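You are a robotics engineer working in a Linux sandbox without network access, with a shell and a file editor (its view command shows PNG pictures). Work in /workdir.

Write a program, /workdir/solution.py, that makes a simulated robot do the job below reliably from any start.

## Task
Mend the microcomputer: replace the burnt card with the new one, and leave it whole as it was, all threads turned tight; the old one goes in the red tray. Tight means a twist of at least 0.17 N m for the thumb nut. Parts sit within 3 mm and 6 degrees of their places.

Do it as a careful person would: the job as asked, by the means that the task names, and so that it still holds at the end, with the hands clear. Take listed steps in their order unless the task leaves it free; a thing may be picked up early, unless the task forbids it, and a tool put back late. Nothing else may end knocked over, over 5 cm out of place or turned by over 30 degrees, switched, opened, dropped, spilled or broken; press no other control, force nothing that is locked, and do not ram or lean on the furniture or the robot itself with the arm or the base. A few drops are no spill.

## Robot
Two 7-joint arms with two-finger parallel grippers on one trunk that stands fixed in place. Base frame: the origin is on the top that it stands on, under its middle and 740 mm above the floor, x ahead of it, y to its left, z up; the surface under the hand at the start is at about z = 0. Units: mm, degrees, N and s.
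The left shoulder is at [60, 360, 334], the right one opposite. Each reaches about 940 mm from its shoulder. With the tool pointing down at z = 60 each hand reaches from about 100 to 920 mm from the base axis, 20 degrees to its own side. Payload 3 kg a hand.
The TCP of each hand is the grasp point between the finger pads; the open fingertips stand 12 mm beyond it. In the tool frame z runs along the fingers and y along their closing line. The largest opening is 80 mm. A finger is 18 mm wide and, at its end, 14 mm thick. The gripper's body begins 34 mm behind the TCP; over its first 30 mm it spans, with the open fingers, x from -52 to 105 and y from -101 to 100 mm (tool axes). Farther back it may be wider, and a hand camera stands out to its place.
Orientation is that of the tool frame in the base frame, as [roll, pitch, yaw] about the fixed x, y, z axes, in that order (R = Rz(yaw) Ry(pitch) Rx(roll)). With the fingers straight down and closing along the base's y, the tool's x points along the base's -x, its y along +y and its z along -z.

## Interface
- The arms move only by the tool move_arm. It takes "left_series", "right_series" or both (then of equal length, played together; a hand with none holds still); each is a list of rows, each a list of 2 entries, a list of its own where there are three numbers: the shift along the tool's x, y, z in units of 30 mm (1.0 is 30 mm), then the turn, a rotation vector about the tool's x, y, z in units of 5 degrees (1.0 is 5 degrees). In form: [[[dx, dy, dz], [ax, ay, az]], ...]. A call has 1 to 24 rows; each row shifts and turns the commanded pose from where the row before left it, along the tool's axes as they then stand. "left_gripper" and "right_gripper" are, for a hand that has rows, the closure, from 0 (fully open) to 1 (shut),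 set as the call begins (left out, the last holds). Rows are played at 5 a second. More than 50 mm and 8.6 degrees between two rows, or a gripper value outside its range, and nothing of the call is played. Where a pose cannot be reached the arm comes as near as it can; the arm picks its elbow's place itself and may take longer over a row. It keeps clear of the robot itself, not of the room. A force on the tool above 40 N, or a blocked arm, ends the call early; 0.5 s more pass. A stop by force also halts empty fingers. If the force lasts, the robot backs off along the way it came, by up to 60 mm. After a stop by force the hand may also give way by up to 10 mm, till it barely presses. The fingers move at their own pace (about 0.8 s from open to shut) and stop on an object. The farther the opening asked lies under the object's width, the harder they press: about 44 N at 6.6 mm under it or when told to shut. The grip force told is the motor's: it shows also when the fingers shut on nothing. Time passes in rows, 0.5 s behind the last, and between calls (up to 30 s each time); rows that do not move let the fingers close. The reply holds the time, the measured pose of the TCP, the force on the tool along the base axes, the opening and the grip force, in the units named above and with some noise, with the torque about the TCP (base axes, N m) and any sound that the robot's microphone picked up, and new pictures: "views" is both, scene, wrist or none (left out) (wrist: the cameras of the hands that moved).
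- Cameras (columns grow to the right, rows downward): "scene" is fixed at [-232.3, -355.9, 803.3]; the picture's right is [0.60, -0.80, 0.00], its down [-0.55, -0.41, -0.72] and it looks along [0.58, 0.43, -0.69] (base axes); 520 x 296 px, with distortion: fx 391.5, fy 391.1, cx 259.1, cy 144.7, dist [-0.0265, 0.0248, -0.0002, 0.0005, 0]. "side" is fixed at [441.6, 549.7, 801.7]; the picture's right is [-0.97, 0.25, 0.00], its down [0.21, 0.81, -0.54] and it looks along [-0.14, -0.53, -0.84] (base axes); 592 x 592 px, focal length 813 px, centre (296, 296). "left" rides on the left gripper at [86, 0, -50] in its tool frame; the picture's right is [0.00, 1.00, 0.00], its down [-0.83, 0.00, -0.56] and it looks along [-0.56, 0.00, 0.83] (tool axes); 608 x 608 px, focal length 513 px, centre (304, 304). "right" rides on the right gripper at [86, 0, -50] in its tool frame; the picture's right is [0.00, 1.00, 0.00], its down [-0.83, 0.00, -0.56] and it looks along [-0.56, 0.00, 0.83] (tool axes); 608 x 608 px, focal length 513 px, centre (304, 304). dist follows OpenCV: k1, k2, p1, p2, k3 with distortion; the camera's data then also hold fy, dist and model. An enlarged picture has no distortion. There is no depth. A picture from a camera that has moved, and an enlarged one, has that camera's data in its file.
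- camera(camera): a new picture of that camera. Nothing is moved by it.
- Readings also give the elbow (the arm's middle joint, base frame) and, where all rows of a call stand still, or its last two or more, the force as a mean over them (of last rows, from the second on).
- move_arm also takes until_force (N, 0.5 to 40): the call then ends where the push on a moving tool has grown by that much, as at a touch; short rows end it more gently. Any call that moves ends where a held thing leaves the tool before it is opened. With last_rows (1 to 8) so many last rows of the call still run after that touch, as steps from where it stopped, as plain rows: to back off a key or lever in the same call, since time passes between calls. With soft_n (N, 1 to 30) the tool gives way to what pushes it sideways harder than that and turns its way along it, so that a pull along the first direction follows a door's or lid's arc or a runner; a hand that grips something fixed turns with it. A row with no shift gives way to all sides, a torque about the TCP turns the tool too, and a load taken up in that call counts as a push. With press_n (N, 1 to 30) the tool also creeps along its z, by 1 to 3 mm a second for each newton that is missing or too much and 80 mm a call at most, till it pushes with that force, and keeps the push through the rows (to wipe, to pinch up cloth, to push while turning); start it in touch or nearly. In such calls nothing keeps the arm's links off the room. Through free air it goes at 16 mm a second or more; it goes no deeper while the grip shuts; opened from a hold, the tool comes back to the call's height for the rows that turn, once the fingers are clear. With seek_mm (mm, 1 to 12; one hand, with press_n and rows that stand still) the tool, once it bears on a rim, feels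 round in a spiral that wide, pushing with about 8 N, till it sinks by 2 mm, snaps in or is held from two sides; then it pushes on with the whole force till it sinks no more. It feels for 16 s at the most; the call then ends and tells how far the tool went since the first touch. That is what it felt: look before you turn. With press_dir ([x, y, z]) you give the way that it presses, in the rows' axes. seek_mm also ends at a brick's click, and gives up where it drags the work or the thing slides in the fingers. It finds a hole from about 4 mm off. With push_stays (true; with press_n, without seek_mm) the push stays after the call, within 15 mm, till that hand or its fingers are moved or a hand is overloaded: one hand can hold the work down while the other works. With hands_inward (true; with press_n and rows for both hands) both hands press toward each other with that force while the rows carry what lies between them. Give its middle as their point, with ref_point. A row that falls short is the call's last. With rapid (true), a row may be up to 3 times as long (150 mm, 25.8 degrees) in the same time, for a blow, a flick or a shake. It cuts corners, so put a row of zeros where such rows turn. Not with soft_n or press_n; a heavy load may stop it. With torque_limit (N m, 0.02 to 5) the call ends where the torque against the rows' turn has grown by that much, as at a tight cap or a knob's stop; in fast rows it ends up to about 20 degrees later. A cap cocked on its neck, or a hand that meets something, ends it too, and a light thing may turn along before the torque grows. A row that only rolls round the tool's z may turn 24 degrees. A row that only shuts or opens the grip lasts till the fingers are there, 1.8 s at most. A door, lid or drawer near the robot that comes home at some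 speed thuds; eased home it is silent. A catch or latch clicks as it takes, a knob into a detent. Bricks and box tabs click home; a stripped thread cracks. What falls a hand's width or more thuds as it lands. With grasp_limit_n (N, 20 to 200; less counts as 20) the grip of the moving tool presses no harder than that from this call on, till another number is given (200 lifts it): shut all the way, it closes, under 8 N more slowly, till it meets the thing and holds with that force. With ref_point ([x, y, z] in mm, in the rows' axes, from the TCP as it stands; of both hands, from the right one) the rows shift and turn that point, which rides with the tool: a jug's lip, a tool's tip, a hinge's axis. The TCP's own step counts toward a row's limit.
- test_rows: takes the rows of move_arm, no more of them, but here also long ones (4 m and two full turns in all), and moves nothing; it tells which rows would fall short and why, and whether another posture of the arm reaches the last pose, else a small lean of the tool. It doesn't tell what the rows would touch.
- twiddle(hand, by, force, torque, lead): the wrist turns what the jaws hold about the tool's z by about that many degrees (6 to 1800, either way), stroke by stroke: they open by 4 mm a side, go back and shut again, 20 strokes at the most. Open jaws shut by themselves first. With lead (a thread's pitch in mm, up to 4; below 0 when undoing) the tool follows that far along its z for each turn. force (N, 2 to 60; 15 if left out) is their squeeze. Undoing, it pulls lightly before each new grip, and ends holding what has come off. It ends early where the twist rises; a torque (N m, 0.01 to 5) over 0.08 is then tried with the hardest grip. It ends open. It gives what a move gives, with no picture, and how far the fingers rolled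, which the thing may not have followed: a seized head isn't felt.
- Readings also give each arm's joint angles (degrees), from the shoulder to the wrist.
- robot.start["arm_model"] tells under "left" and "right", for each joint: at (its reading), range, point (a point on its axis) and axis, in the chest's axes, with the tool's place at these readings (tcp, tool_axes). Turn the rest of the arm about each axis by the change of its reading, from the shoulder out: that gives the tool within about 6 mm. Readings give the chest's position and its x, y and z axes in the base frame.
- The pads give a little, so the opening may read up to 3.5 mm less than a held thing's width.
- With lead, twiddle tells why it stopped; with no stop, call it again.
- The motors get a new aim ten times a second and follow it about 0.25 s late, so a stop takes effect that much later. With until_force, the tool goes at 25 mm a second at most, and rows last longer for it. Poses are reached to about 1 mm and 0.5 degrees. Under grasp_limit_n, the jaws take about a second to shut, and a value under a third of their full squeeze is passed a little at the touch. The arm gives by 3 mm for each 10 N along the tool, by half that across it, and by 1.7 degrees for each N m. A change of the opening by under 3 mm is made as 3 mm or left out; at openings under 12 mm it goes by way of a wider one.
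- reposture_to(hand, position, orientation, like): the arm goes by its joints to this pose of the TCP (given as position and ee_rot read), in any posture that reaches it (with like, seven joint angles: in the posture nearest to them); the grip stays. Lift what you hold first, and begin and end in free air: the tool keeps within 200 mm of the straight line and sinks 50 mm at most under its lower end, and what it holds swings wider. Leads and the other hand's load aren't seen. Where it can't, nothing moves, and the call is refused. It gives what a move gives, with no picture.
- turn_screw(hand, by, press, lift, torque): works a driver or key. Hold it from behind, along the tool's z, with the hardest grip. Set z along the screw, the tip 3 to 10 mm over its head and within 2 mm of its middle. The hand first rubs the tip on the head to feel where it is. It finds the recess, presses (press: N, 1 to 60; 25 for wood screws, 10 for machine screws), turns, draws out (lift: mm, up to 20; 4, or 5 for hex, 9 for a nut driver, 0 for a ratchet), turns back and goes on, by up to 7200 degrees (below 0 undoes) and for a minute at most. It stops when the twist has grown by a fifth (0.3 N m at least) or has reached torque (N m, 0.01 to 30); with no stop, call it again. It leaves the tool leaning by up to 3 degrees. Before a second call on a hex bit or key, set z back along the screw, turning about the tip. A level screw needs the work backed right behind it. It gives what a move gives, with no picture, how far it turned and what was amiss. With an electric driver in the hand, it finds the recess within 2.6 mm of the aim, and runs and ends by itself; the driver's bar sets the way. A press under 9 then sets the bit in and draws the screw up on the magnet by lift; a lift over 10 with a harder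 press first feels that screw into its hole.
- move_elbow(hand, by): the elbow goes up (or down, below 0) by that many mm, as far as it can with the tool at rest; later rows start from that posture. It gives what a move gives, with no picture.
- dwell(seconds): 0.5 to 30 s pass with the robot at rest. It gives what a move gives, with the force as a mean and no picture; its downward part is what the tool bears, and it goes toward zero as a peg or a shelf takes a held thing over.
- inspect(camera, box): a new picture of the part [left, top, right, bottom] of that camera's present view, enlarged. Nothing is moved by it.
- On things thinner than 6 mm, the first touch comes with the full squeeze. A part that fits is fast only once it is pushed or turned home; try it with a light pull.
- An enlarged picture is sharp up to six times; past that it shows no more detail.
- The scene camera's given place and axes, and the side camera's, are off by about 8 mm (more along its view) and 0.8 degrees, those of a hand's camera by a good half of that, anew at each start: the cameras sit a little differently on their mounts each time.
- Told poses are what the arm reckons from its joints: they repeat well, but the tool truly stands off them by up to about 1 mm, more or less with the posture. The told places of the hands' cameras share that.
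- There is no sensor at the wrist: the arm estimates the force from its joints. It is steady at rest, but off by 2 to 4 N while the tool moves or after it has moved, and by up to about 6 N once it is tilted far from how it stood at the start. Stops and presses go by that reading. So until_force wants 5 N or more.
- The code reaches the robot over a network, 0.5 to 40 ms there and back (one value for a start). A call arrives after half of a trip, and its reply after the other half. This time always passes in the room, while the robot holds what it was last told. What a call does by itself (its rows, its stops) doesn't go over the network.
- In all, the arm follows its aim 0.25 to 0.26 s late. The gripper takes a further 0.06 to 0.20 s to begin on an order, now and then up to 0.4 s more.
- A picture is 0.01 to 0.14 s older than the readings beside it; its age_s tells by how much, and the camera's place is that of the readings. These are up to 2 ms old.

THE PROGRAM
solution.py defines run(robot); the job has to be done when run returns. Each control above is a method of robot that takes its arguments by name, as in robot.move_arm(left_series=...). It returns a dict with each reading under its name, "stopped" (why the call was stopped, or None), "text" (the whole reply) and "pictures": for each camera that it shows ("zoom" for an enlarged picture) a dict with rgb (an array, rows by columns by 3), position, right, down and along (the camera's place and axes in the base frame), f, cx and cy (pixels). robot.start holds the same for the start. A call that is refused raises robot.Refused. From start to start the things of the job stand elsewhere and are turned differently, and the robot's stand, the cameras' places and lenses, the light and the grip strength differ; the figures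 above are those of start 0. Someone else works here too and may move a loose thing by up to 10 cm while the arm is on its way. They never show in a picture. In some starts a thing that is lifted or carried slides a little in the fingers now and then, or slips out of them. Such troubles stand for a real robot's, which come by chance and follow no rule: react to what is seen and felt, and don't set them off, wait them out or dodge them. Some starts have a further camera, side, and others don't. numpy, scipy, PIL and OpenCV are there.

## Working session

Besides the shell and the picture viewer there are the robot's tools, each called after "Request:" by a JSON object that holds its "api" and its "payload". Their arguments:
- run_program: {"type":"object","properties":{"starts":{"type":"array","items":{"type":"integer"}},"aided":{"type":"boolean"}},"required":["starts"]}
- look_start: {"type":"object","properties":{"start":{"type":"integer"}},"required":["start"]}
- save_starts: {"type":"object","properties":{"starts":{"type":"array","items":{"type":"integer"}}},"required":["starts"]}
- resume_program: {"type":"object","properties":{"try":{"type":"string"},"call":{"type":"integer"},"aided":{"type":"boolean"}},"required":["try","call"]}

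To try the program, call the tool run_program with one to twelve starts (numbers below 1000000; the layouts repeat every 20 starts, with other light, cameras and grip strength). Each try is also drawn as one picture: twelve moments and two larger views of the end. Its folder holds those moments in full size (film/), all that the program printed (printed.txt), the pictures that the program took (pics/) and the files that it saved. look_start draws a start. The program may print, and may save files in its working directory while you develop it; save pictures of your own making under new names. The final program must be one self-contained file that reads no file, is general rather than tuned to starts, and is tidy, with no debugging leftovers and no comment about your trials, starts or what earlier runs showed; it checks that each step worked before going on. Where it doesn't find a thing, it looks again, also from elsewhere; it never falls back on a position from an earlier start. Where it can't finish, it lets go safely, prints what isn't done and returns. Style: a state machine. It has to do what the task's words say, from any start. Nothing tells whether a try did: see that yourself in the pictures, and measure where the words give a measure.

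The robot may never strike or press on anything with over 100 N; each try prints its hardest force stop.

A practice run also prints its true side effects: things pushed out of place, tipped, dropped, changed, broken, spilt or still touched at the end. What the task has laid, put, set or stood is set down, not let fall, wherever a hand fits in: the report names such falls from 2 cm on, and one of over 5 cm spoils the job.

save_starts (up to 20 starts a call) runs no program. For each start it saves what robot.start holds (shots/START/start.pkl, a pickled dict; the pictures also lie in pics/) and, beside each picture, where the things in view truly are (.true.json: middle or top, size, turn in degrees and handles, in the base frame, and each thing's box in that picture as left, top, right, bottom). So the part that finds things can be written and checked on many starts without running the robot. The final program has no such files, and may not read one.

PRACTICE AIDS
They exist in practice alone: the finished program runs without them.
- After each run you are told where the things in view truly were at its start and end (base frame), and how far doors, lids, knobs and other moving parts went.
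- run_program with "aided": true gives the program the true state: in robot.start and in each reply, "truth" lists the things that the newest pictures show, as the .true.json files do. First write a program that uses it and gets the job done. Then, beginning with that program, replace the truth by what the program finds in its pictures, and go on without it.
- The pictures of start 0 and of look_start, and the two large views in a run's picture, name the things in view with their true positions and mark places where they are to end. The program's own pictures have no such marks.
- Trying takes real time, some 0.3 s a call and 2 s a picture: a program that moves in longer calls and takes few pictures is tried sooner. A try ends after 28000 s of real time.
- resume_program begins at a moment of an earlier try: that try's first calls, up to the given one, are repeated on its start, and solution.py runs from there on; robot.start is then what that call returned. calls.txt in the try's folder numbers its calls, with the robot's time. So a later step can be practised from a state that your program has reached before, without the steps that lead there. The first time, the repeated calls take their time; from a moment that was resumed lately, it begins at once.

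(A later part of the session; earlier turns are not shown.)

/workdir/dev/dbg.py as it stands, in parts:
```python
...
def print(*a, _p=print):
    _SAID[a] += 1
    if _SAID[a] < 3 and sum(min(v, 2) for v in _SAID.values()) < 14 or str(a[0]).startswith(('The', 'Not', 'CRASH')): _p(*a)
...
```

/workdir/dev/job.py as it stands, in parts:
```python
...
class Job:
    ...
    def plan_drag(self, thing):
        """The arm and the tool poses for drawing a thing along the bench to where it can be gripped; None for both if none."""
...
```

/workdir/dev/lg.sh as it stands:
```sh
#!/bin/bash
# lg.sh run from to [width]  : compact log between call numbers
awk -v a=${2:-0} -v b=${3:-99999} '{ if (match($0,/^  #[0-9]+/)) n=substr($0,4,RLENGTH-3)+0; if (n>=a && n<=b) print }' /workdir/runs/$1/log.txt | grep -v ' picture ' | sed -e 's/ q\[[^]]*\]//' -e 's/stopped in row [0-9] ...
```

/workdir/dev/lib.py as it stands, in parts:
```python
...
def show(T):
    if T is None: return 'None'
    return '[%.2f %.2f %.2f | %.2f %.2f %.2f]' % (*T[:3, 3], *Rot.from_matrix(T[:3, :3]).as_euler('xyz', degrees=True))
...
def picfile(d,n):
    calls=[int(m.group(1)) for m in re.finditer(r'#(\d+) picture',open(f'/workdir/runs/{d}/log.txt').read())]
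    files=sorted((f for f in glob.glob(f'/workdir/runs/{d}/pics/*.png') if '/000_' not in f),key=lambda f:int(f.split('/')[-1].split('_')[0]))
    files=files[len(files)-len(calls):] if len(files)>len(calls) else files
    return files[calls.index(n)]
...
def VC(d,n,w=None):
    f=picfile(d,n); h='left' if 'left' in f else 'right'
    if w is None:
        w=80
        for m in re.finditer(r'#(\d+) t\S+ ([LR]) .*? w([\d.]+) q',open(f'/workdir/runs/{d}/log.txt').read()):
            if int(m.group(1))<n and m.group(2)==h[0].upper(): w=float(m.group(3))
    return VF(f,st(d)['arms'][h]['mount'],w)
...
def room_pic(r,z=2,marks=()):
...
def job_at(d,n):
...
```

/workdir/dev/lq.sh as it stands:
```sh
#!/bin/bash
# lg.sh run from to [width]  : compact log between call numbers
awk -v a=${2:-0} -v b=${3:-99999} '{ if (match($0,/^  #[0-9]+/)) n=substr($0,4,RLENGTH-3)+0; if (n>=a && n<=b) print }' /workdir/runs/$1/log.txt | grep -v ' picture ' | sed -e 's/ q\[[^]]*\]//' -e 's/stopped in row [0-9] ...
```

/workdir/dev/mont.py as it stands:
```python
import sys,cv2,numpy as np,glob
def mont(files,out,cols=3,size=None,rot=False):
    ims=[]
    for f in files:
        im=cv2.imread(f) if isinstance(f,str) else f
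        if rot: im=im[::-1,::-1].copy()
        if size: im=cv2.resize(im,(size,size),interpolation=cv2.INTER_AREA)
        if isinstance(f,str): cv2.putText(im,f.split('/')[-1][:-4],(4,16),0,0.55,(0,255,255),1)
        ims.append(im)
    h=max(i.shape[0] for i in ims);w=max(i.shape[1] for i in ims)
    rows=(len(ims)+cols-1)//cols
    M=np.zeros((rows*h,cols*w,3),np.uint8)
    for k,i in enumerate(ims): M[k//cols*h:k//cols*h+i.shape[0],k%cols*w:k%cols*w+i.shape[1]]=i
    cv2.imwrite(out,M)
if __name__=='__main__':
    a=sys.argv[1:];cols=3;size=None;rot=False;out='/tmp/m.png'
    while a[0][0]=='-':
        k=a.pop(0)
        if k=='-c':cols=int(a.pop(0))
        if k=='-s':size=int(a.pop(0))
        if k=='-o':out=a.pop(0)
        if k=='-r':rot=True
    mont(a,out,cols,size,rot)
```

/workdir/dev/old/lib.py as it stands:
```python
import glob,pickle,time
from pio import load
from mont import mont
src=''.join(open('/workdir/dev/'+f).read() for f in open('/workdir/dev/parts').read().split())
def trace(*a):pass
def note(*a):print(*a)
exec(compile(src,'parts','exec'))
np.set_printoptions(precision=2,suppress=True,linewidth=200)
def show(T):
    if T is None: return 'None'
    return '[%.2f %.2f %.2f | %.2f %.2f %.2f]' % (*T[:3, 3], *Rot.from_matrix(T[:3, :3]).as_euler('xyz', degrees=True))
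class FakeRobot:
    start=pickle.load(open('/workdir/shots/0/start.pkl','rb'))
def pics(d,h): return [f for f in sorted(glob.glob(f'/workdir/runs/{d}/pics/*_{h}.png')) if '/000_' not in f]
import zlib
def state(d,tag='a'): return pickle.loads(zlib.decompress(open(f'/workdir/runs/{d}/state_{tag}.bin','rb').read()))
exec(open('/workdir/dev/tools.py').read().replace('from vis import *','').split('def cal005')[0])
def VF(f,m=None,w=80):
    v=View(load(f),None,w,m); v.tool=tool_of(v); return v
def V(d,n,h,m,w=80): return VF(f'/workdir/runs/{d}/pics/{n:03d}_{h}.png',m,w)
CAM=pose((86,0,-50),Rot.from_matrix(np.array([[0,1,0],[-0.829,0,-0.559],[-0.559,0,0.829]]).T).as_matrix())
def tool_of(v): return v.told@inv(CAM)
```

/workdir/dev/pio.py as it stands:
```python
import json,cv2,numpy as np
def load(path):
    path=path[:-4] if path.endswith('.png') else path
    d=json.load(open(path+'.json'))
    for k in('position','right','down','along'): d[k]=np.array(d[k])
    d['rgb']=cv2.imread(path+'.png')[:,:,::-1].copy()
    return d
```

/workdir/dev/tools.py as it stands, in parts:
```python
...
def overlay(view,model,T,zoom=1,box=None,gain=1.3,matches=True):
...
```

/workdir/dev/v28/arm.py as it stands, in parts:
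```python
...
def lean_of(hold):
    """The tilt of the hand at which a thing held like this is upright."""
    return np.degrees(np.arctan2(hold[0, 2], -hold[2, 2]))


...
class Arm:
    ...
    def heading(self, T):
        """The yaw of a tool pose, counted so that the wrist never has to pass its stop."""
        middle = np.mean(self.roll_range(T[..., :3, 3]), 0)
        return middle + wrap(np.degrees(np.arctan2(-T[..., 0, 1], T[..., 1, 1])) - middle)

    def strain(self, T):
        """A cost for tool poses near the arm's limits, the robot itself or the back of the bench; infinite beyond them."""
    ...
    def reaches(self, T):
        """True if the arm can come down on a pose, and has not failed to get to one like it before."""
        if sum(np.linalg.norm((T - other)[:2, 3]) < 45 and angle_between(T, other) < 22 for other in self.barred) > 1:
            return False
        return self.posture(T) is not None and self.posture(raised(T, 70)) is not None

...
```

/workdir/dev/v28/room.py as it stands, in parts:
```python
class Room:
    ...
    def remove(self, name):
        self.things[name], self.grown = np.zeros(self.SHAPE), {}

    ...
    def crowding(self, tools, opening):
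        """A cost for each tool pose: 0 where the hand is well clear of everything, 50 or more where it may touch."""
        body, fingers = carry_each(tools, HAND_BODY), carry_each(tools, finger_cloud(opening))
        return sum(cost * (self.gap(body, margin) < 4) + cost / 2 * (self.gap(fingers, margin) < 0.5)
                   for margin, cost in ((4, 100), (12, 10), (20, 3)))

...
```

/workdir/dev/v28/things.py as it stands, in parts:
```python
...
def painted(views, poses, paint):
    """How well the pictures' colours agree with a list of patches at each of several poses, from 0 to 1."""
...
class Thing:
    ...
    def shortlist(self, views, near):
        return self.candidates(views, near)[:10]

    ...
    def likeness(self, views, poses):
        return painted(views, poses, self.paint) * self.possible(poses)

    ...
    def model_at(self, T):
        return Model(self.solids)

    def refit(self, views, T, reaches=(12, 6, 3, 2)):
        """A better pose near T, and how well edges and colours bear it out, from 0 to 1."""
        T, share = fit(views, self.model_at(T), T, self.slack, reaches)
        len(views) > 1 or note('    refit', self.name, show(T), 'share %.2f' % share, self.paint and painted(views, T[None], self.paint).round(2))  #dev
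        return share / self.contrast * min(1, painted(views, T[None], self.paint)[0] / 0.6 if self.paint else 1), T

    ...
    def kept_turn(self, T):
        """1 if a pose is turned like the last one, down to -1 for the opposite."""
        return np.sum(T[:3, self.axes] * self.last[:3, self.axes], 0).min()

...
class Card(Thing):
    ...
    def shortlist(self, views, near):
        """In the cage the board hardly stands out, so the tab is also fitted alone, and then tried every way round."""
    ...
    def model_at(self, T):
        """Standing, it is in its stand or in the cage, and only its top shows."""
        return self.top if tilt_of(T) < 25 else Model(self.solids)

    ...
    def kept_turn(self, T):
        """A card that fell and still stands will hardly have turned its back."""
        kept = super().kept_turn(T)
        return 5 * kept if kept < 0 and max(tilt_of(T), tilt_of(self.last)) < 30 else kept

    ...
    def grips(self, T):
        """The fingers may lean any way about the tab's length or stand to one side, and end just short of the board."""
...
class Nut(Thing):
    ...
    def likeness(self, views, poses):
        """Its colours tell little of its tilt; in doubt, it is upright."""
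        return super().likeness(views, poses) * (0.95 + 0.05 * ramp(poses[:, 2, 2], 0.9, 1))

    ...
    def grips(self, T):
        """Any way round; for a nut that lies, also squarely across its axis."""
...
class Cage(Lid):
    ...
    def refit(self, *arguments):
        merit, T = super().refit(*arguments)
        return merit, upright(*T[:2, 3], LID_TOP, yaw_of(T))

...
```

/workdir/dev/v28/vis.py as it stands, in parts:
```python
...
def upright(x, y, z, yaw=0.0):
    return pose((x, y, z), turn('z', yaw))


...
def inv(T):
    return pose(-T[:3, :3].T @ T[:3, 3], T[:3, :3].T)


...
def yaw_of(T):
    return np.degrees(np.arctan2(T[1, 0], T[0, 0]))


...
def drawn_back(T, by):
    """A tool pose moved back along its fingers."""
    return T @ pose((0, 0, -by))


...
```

```bash
cd /workdir/dev; for r in 022_start85 022_start96 025_start115 026_start115; do echo == $r; n=$(grep "STATE put the new card" ../runs/$r/log.txt | head -1 | awk '{print $NF}'); ./lq.sh $r $n 1200 130 | grep -v "routes\|AT \|examine\|TRUE" | grep -v "^#" | head -22; done; grep -n "PIVOT_LEANS" *.bak* old/* v28/job.py 2>/dev/null | head
```

```text
== 022_start85
STATE put the new card in its slot call 208
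grip right 9.8 tight 0 [195.79 158.34 78.10 | 180 -5 -73.52]
hold [-0.12 -0.60 2.33 | -174.79 -0.06 -89.96] lean 5.2 share 0.95
SABOTAGE new card [211.30 91.42 202.66 | 0.31 0.25 9.44] in cage [-18.75 100.94 97.66 | 0.31 0.25 9.62]
TROUBLE put the new card in its slot the new card slipped out of the fingers
STATE put the new card in its slot call 230
drag right 61.4 [122.90 100.16 21.28 | 180 0 10] [80.35 111.20 21.28 | 180 0 30]
drag right 40.6 [102.31 81.39 21.53 | 180 0 30] [85.09 122.96 21.53 | 180 0 30]
grip right 121.1 tight 3 [83.59 117.25 14.80 | 178.81 -0.12 81.42]
hold [-1.93 0.40 10.26 | -90 -0.09 90.48] lean -90.0 share 0.74
spot [308 276 0 | 0 0 45]
grip left 67.6 tight 0 [306.19 275.41 17.12 | -178.34 -45.14 -137.02]
hold [-11.53 0.96 7.56 | -135.44 -0.74 89.55] lean -44.6 share 0.75
spot [340 212 0 | 0 0 -105]
hold [-10.11 -0.02 6.51 | -146.80 -0.16 89.81] lean -33.2 share 0.79
spot [340 212 0 | 0 0 -120]
hold [-9.90 -0.12 3.88 | -168.45 -0.24 90.06] lean -11.5 share 0.92
SABOTAGE new card [241.23 27.90 189.74 | 1.35 0.03 -4.27] in cage [11.40 37.52 84.74 | 1.35 0.03 -4.08]
TROUBLE put the new card in its slot the new card slipped out of the fingers
STATE put the new card in its slot call 333
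TROUBLE put the new card in its slot the left hand did not get where it was sent
STATE put the new card in its slot call 337
== 022_start96
STATE put the new card in its slot call 226
grip right 9.3 tight 0 [152.74 184.07 77.89 | 180 10 -81.10]
hold [-1.71 -0.65 2.94 | 170.77 -0.07 -90.28] lean -9.2 share 0.79
SABOTAGE new card [225.12 139.03 187.30 | 0.67 -0.08 3.67] in cage [-54.60 47.84 82.30 | 0.67 -0.08 4.27]
TROUBLE put the new card in its slot the new card slipped out of the fingers
STATE put the new card in its slot call 243
grip right 161.1 tight 70 [138.30 126.79 20.57 | -169.59 -15.65 49.67]
drag right 64.4 [143.08 135.49 25.16 | 180 0 60] [110.26 77.86 25.16 | 180 0 40]
grip right 87.1 tight 13 [109.34 78.23 16.19 | 178.69 8.35 33.10]
hold [-1.28 -0.14 11.43 | 85.03 -0.39 -90.18] lean -95.0 share 0.80
spot [308 324 0 | 0 0 -15]
grip right 72.3 tight 0 [307.56 324.81 17.06 | -179.94 -35.94 164.98]
hold [-7.96 0.46 8.24 | 130.52 1.15 -89.35] lean -49.5 share 0.75
spot [308 324 0 | 0 0 -15]
grip right 71.4 tight 0 [306.49 324.95 16.79 | 179.56 -40.95 165.59]
TROUBLE put the new card in its slot the new card is not where it was
STATE put the new card in its slot call 311
grip right 71.2 tight 0 [306.52 324.88 16.69 | 179.77 -40.86 165.46]
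hold [-9.48 0.50 6.84 | 134.79 0.60 -89.82] lean -45.2 share 0.69
spot [308 308 0 | 0 0 135]
hold [-8.54 -0.52 3.70 | 175.11 -0.02 -90.02] lean -4.9 share 0.85
SABOTAGE new card [280.77 126.32 187.48 | -0.39 0.02 3.63] in cage [1.18 35.71 82.48 | -0.39 0.02 4.22]
== 025_start115
STATE put the new card in its slot call 206
grip left 56.3 tight 3 [127.34 165.80 77.04 | 180 -25 94.46]
hold [3.69 0.06 5.28 | 155.58 -0.06 89.84] lean 24.4 share 0.90
spot [420 484 0 | 0 0 -60]
hold [3.40 -0.38 5 | -162.76 0.13 -90.23] lean 17.2 share 0.93
spot [276 292 0 | 0 0 -165]
grip left 79.7 tight 0 [281.40 296.49 17.11 | 179.66 21.87 18.38]
hold [9.73 -0.33 7.91 | 123.06 0.94 89.23] lean 56.9 share 0.81
spot [420 484 0 | 0 0 -60]
hold [14.48 -1.22 1.95 | 134.15 1.01 88.45] lean 45.8 share 0.85
spot [420 484 0 | 0 0 -60]
hold [4.03 -2.34 12.26 | 130.92 0.25 89.69] lean 49.1 share 0.93
spot [420 468 0 | 0 0 -60]
hold [11.64 -2.08 3.87 | 134.48 0.46 89.51] lean 45.5 share 0.87
spot [420 468 0 | 0 0 -60]
hold [7.16 -1.81 6.76 | 135.09 0.34 89.49] lean 44.9 share 0.83
TROUBLE put the new card in its slot the new card cannot be got into a good grip
hold [3.85 -1.45 11.61 | 130.18 0.72 88.78] lean 49.8 share 0.95
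STATE put the new card in its slot call 321
spot [420 468 0 | 0 0 -60]
hold [12.88 -0.69 2.51 | 134.37 0.51 89.31] lean 45.6 share 0.95
spot [420 484 0 | 0 0 -60]
== 026_start115
hold [7.35 -0.25 6.45 | 165.86 0.46 89.53] lean 14.1 share 0.93
hold [7.51 0.11 6.46 | 165.78 0.53 89.80] lean 14.2 share 0.93
STATE press the new card home call 345
seated True [0 0.36 0.57 | 0 0.10 0] 1.0
STATE put the lid on call 352
grip left 1.8 tight 0 [436.35 338.84 17.13 | 180 0 105.04]
grip left 1.8 tight 0 [436.35 338.84 17.13 | 180 0 105.04]
hold [-0.74 -0.15 15.72 | 179.76 0.24 89.87] lean 0.2 share 0.98
Traceback (most recent call last):
File "solution.py", line 2084, in develop
job.run(d['state'])
~~~~~~~^^^^^^^^^^^^
File "solution.py", line 1238, in run
state = action(*things) or (names + [None])[names.index(state) + 1]
~~~~~~^^^^^^^^^
File "solution.py", line 1898, in close
self.travel(raised(self.cage.last, 30) @ inv(arm.hold))
~~~~~~~~~~~^^^^^^^^^^^^^^^^^^^^^^^^^^^^^^^^^^^^^^^^^^^^
File "solution.py", line 1311, in travel
arm.descend(goal) if arm.load else arm.go(goal, 20)
~~~~~~~~~~~^^^^^^
File "solution.py", line 609, in descend
job.bak:6:LOW_TILTS, PIVOT_LEANS, SLANT = (-20, 50), (-32, 57), 15.0
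job.bak:302:        return thing is self.new and self.able(thing, arm, hold) and PIVOT_LEANS[0] < lean_of(hold) < PIVOT_LEANS[1]
v28/job.py:6:LOW_TILTS, PIVOT_LEANS, SLANT = (-20, 50), (-32, 57), 15.0
v28/job.py:304:        return by_tab and self.able(thing, arm, hold) and PIVOT_LEANS[0] < lean_of(hold) < PIVOT_LEANS[1]
```

```bash
cd /workdir/runs; for r in 022_start96 023_start100 025_start115; do echo == $r; grep -n "PIVOT_LEANS\|SLANT =" $r/solution.py | cut -c1-170; done; grep -n "def pivot" -A22 022_start96/solution.py; grep -n "def can_pivot" -A4 022_start96/solution.py; grep -n "def hindrance" -A9 022_start96/solution.py; grep -n "pivot" 022_start96/log.txt 022_start85/log.txt | cut -c1-220
```

```text
== 022_start96
== 023_start100
== 025_start115
1631:    def pivot(self):
1632-        """Stands the card on the bench and, gripping it lightly, swings the hand about its tab till it is in line."""
1633-        arm, card, lean = self.arm, self.arm.load, lean_of(self.arm.hold)
1634-        hinge = carry(arm.hold, (0, 0, -5))
1635-        swung = pose(hinge) @ pose(R=turn('y', -lean)) @ pose(-hinge)
1636-        self.touch_bench(self.resting(lean), (arm, self.resting(lean) @ swung))
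1637-        count = int(np.ceil(abs(lean) / 12))
1638-        for _ in range(count):
1639-            arm.play([STILL] + [[[0, 0, 0], [0, -lean / count / 20, 0]]] * 4, 0, grasp_limit_n=20,
1640-                     ref_point=hinge.tolist(), press_n=8, press_dir=(-arm.T[2, :3]).tolist())
1641-        arm.hold = inv(swung) @ arm.hold
1642-        arm.shut(card)
1643-        arm.go(raised(arm.T, 20), 5)
1644-        self.regard()
1645-
1646-    def fetch(self, thing):
1647-        """Gets a thing into a hand that can bring it to its place; if need be, by way of the bench."""
1648-        for _ in range(6):
1649-            if self.arm.load is not thing:
1650-                self.take(thing)
1651-            arm = self.arm
1652-            if not self.hindrance(thing, arm, arm.hold):
1653-                return arm
1452:    def hindrance(self, thing, arm, hold):
1453-        """0 for a hold in which a thing can go to its place; else a cost for the changes of grip it needs."""
1454-        lean, across = lean_of(hold), abs(hold[1, 2])
1455-        beyond = max(thing.leans[0] - lean, lean - thing.leans[1], 0)
1456-        return 30 * (not self.able(thing, arm, hold)) + (30 + beyond / 3) * (beyond > 0) + 90 * across * (across > 0.3)
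1457-
1458-    def plan_grip(self, thing):
1459-        """The arm and tool pose of the best way to take a thing, and a cost for how little room the fingers have there."""
1460-        tools = np.reshape(thing.grips(thing.T), (-1, 4, 4))
1461-        self.room.remove(thing.name)
022_start96/log.txt:616:  #330 t640.6 R travel<touch_bench<pivot p[334.2 251.5 123.9] y88.2 F[2.0, -0.1, -3.9] T-0.04 w35.0 q[47, 32, 17, 113, -4, 18, -23] 
022_start96/log.txt:617:  #331 t643.5 R travel<touch_bench<pivot p[308.1 307.5 98.5] y135.0 F[-0.7, -1.0, -2.8] T0.05 w35.0 q[16, 64, 55, 97, -5, 29, -82] 
022_start96/log.txt:621:  #335 t651.3 R pivot<fetch<insert p[307.5 309.7 69.4] y135.3 F[-1.1, -0.8, 7.7] T0.04 w35.3 q[50, 48, 18, 93, 35, 34, -102] 
022_start96/log.txt:622:  #336 t652.8 R pivot<fetch<insert p[306.3 310.5 70.8] y135.2 F[0.9, 0.1, 8.0] T-0.02 w35.3 q[59, 46, 9, 92, 26, 36, -90] 
022_start96/log.txt:623:  #337 t654.4 R pivot<fetch<insert p[305.6 311.5 71.9] y135.2 F[2.0, 0.0, 8.9] T0.11 w35.3 q[68, 46, 0, 89, 16, 40, -78] 
022_start96/log.txt:624:  #338 t655.9 R pivot<fetch<insert p[303.9 313.0 72.6] y135.2 F[3.0, -1.3, 8.4] T-0.02 w35.3 q[75, 48, -6, 84, 7, 46, -69] 
022_start96/log.txt:625:  #339 t657.1 R shut<pivot<fetch p[303.8 312.9 72.6] y135.3 F[3.5, -0.7, 8.2] T-0.02 w35.0 q[75, 48, -6, 84, 7, 46, -69] 
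022_start96/log.txt:626:  #340 t658.8 R go<pivot<fetch p[304.3 311.0 86.7] y135.3 F[3.7, -2.2, -1.1] T-0.03 w35.0 q[71, 46, -1, 85, 1, 47, -66] 
022_start85/log.txt:538:  #308 t592.8 L travel<touch_bench<pivot p[387.9 271.4 99.0] y-53.1 F[1.3, 0.4, 1.6] T0.15 w35.1 q[54, -1, -29, 166, 64, 6, -92] stops so far: 1
022_start85/log.txt:539:  #309 t596.1 L travel<touch_bench<pivot p[340.6 212.4 97.9] y-104.6 F[2.5, 1.0, 2.5] T-0.26 w35.1 q[46, 1, -34, 162, 71, 48, -157] stops so far: 1
022_start85/log.txt:542:  #312 t601.9 L pivot<fetch<insert p[339.8 211.7 69.1] y-105.2 F[1.4, -0.6, 6.1] T-0.1 w35.5 q[50, 5, -30, 162, 77, 37, -157] stops so far: 1
022_start85/log.txt:543:  #313 t603.5 L pivot<fetch<insert p[339.5 210.3 70.3] y-105.1 F[-0.2, -1.6, 9.1] T-0.01 w35.5 q[54, 3, -26, 163, 73, 24, -147] stops so far: 1
022_start85/log.txt:544:  #314 t605.0 L pivot<fetch<insert p[339.0 209.3 68.8] y-105.0 F[1.8, -0.2, 3.8] T0.09 w35.5 q[59, 4, -23, 165, 61, 13, -130] stops so far: 1
022_start85/log.txt:545:  #315 t606.7 L pivot<fetch<insert p[339.1 207.6 65.8] y-104.9 F[0.6, -1.1, 0.1] T-0.02 w35.5 q[71, 5, -36, 168, 21, 7, -90] stops so far: 1
022_start85/log.txt:546:  #316 t607.9 L shut<pivot<fetch p[338.8 207.7 65.8] y-105.0 F[-0.3, -0.8, 0.7] T-0.01 w35.1 q[70, 4, -35, 168, 22, 7, -92] stops so far: 1
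022_start85/log.txt:547:  #317 t609.2 L go<pivot<fetch p[338.0 207.7 86.1] y-105.0 F[0.4, -0.1, -0.2] T0.07 w35.1 q[72, -2, -46, 170, -8, 11, -70] stops so far: 1
022_start85/log.txt:573:  #320 t612.5 L travel<touch_bench<pivot p[339.2 211.3 100.5] y-120.1 F[1.3, -0.6, 1.6] T-0.14 w35.1 q[97, -29, -93, 166, 1, 26, -114] stops so far: 1
022_start85/log.txt:577:  #324 t619.7 L pivot<fetch<insert p[340.3 210.9 70.3] y-119.9 F[-1.2, -1.8, 8.3] T-0.03 w35.5 q[125, -12, -105, 165, 33, 17, -132] stops so far: 1
022_start85/log.txt:578:  #325 t621.2 L pivot<fetch<insert p[339.0 208.6 71.5] y-120.0 F[-1.4, -0.3, 11.0] T0.05 w35.5 q[137, -6, -109, 168, 28, 11, -120] stops so far: 1
022_start85/log.txt:579:  #326 t622.7 L pivot<fetch<insert p[336.8 207.7 71.9] y-119.8 F[0.5, -0.4, 0.8] T0.04 w35.5 q[160, -2, -135, 169, -13, 8, -81] stops so far: 1
022_start85/log.txt:580:  #327 t623.9 L shut<pivot<fetch p[337.0 207.7 71.9] y-119.8 F[0.7, -0.4, 0.1] T0.05 w35.1 q[160, -2, -135, 169, -13, 8, -81] stops so far: 1
022_start85/log.txt:581:  #328 t625.2 L go<pivot<fetch p[337.1 207.8 91.6] y-119.8 F[0.9, -0.9, 0.5] T-0.04 w35.1 q[156, 6, -121, 170, 21, 13, -105] stops so far: 1
022_start85/log.txt:821:  #438 t838.5 L travel<touch_bench<pivot p[516.2 500.4 99.0] y-59.6 F[2.7, -0.3, 1.8] T-0.1 w35.1 q[-103, 52, 66, 142, -7, 23, -95] stops so far: 1
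022_start85/log.txt:825:  #442 t846.8 L pivot<fetch<insert p[516.3 499.0 68.3] y-59.9 F[1.5, -0.8, 7.9] T-0.06 w35.5 q[-50, 22, 26, 138, 55, 30, -135] stops so far: 1
022_start85/log.txt:826:  #443 t848.3 L pivot<fetch<insert p[516.7 497.4 69.9] y-60.2 F[2.1, -1.0, 7.9] T0.0 w35.5 q[-40, 20, 21, 140, 43, 23, -121] stops so far: 1
022_start85/log.txt:827:  #444 t849.8 L pivot<fetch<insert p[517.6 496.9 70.2] y-60.1 F[1.4, -1.9, 6.3] T0.04 w35.5 q[-27, 18, 10, 141, 24, 19, -101] stops so far: 1
022_start85/log.txt:828:  #445 t851.3 L pivot<fetch<insert p[518.1 495.1 67.9] y-60.1 F[0.4, -1.2, 3.1] T0.12 w35.5 q[-11, 18, -3, 141, 4, 20, -79] stops so far: 1
022_start85/log.txt:829:  #446 t852.5 L shut<pivot<fetch p[518.3 495.0 67.8] y-60.2 F[-0.2, -1.6, 4.3] T0.17 w35.1 q[-11, 18, -4, 141, 4, 20, -79] stops so far: 1
022_start85/log.txt:830:  #447 t853.8 L go<pivot<fetch p[517.6 495.8 87.4] y-60.1 F[-0.3, -0.4, -0.2] T-0.05 w35.1 q[-11, 15, -4, 141, 3, 22, -79] stops so far: 1
022_start85/log.txt:856:  #450 t856.8 L travel<touch_bench<pivot p[516.1 499.7 101.0] y-59.5 F[2.1, -0.9, 0.2] T0.11 w35.1 q[-33, 14, 12, 140, 49, 30, -125] stops so far: 1
022_start85/log.txt:859:  #453 t862.6 L pivot<fetch<insert p[517.1 499.8 70.6] y-60.4 F[0.2, -1.2, 6.4] T0.06 w35.5 q[-27, 18, 8, 140, 40, 22, -117] stops so far: 1
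022_start85/log.txt:860:  #454 t864.1 L pivot<fetch<insert p[518.2 499.3 71.5] y-60.3 F[0.1, -2.1, 8.4] T0.04 w35.5 q[-16, 18, 0, 140, 25, 20, -100] stops so far: 1
022_start85/log.txt:861:  #455 t865.6 L pivot<fetch<insert p[518.9 497.5 72.2] y-60.3 F[-1.3, -1.7, 6.6] T0.01 w35.5 q[-5, 18, -10, 140, 9, 20, -84] stops so far: 1
022_start85/log.txt:862:  #456 t866.8 L shut<pivot<fetch p[519.1 497.6 72.3] y-60.5 F[-1.0, -2.0, 6.7] T-0.05 w35.1 q[-4, 18, -10, 140, 9, 21, -83] stops so far: 1
022_start85/log.txt:863:  #457 t868.1 L go<pivot<fetch p[517.5 497.6 89.1] y-60.4 F[0.5, -1.9, -0.1] T-0.05 w35.1 q[-4, 15, -11, 141, 7, 23, -82] stops so far: 1
```

```bash
cd /workdir/dev; grep -n "survey new" ../runs/030_start147/log.txt; ./py <<'EOF'
from lib import *
d='030_start147'
job=job_at(d,204); card=job.new
print('last',show(card.last))
views=[VC(d,n) for n in (211,213)]
for T in (upright(156.6,141.6,75.5,167.5),upright(156.6,141.6,75.5,-12.3)):
    m,T2=card.refit(views,T,(8,5,3,2)); print(round(m,2),show(T2),'like',card.likeness(views,T2[None]),[painted(views,T2[None],[p]).round(2)[0] for p in card.paint],card.kept_turn(T2))
print([(round(s,2),round(yaw_of(T))) for s,T in card.shortlist(views,np.array([156.29,142.88,68]))])
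ims=[overlay(v,card.model_at(T2),T2,box='auto') for v in views]
cv2.imwrite('/tmp/a.png',np.hstack([cv2.resize(cv2.imread(picfile(d,n)),None,fx=1,fy=1) for n in (211,213)]))
EOF
```

```text
42:    survey new card 0.53 [158.17 142.20 75.66 | -1.63 -14.43 166.51]
last [156.29 142.88 76.00 | 0.00 0.00 166.51]
0.75 [156.61 141.58 75.47 | -0.95 0.82 167.49] like [0.48] [np.float64(0.87), np.float64(0.57), np.float64(0.28), np.float64(0.04), np.float64(0.79)] 0.9997112031386403
0.94 [156.62 141.56 75.48 | 1.02 -0.82 -12.50] like [0.82] [np.float64(0.87), np.float64(0.57), np.float64(0.75), np.float64(0.33), np.float64(0.79)] -4.998433073998762
[(np.float64(0.87), -13), (np.float64(0.87), -14), (np.float64(0.87), -14), (np.float64(0.86), -14), (np.float64(0.85), -16), (np.float64(0.84), -15), (np.float64(0.82), -13), (np.float64(0.81), 168), (np.float64(0.81), 167), (np.float64(0.81), -13), (np.float64(0.82), -12), (np.float64(0.19), -12), (np.float64(0.29), 168), (np.float64(0.49), 168), (np.float64(0.49), 168), (np.float64(0.29), 168), (np.float64(0.19), -12), (np.float64(0.82), -12), (np.float64(0.82), -12), (np.float64(0.19), -12), (np.float64(0.29), 168), (np.float64(0.49), 168), (np.float64(0.82), -12), (np.float64(0.19), -12), (np.float64(0.29), 168), (np.float64(0.49), 168)]
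```

View /tmp/a.png

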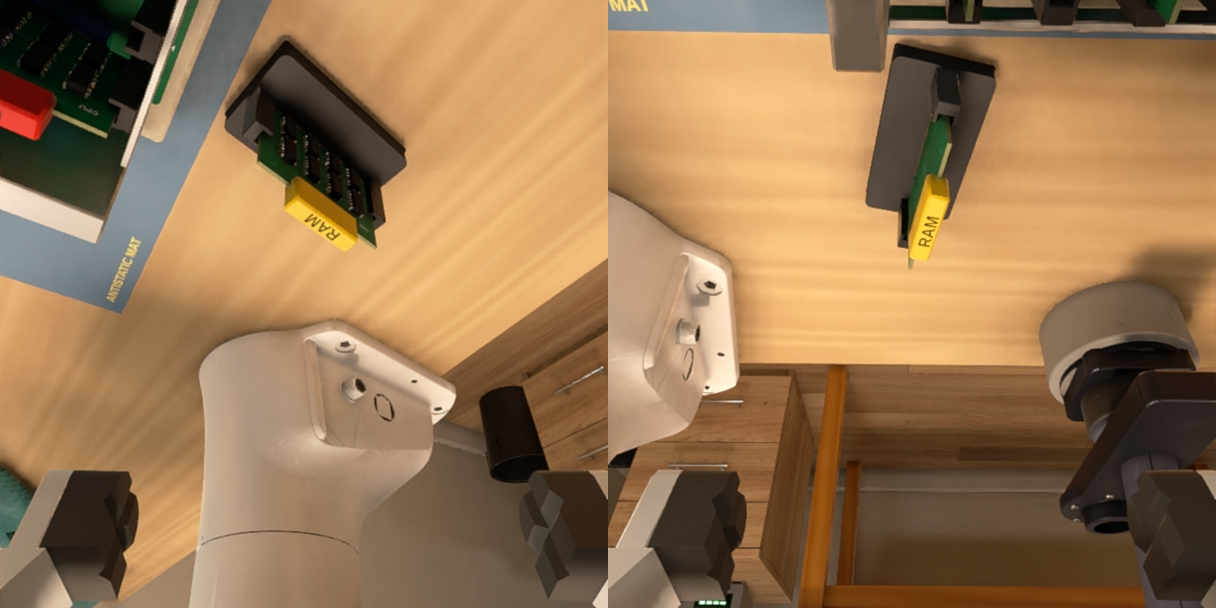

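```bash
cd /workdir/dev; ./py <<'EOF'
from lib import *
d='030_start144'
job=job_at(d,308); nut=job.nuts[0]
print(show(nut.T),show(job.cage.T))
tools=np.array(nut.grips(nut.T))
job.room.remove(nut.name)
cr=np.maximum(*(job.room.crowding(drawn_back(tools,b),nut.opening) for b in (0,25)))
for T,c in zip(tools,cr):
    if c<140: print(round(c),'yawL %.0f yawR %.0f tilt %.0f'%(job.left.heading(T),job.right.heading(T),lean_of(inv(T))),job.left.strain(T).round(1),job.right.strain(T).round(1),job.left.reaches(T),job.right.reaches(T))
print(job.plan_drag(nut))
cv2.imwrite('/tmp/a.png',np.hstack([room_pic(job.room,2,[nut.T[:3,3]])[:380,100:608].repeat(1,0)]+[cv2.resize(cv2.imread(picfile(d,n)),(380,380)) for n in (288,290)]))
EOF
```

```text
[194.22 -45.49 16.30 | 0.00 0.00 0.04] [279.68 -10.39 105.00 | 0.00 0.00 0.81]
114 yawL -0 yawR 0 tilt -0 2.5 5.4 True True
114 yawL 0 yawR 0 tilt -25 23.6 30.6 False False
114 yawL -0 yawR 0 tilt 25 2.4 1.9 True True
114 yawL 15 yawR 15 tilt -0 7.8 5.2 True True
114 yawL 15 yawR 15 tilt -25 20.9 35.1 False False
120 yawL 15 yawR 15 tilt 25 7.6 1.6 True True
120 yawL 30 yawR 30 tilt -0 inf 4.9 False True
120 yawL 30 yawR 30 tilt -25 inf inf False False
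120 yawL 45 yawR 45 tilt -0 inf 4.7 False True
120 yawL 45 yawR 45 tilt -25 inf inf False False
120 yawL -225 yawR 135 tilt 40 inf 20.3 False True
120 yawL -195 yawR 165 tilt -0 1.3 4.4 True True
120 yawL -195 yawR 165 tilt -25 1.3 0.9 True True
120 yawL -195 yawR 165 tilt 25 28.9 24.4 False True
120 yawL -195 yawR 165 tilt 40 32.6 22.5 False True
120 yawL -195 yawR 165 tilt 50 34.5 21.4 False True
114 yawL -180 yawR 180 tilt -0 1.1 4.7 True True
114 yawL -180 yawR 180 tilt -25 1.1 1.1 True True
114 yawL -180 yawR 180 tilt 25 22.0 29.9 True False
114 yawL -180 yawR 180 tilt 40 24.4 32.5 True False
114 yawL -180 yawR 180 tilt 50 24.8 32.1 True False
114 yawL -165 yawR 195 tilt -0 0.8 4.9 True True
120 yawL -165 yawR 195 tilt -25 0.8 1.4 True True
114 yawL -165 yawR 195 tilt 25 13.8 34.9 True False
114 yawL -165 yawR 195 tilt 40 20.8 inf True False
114 yawL -165 yawR 195 tilt 50 20.8 inf True False
120 yawL -150 yawR 210 tilt -0 0.6 5.2 True True
120 yawL -150 yawR 210 tilt 25 5.6 inf True False
120 yawL -150 yawR 210 tilt 40 14.5 inf True False
120 yawL -150 yawR 210 tilt 50 16.9 inf True False
120 yawL -135 yawR 225 tilt -0 0.3 5.4 True True
120 yawL -135 yawR 225 tilt 25 2.2 inf True False
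120 yawL -135 yawR 225 tilt 40 10.1 inf True False
120 yawL -135 yawR 225 tilt 50 inf inf False False
120 yawL -15 yawR -15 tilt -0 1.7 9.6 True True
120 yawL -15 yawR -15 tilt -25 29.3 29.7 False False
120 yawL -15 yawR -15 tilt 25 1.7 5.9 True True
(None, None)
```

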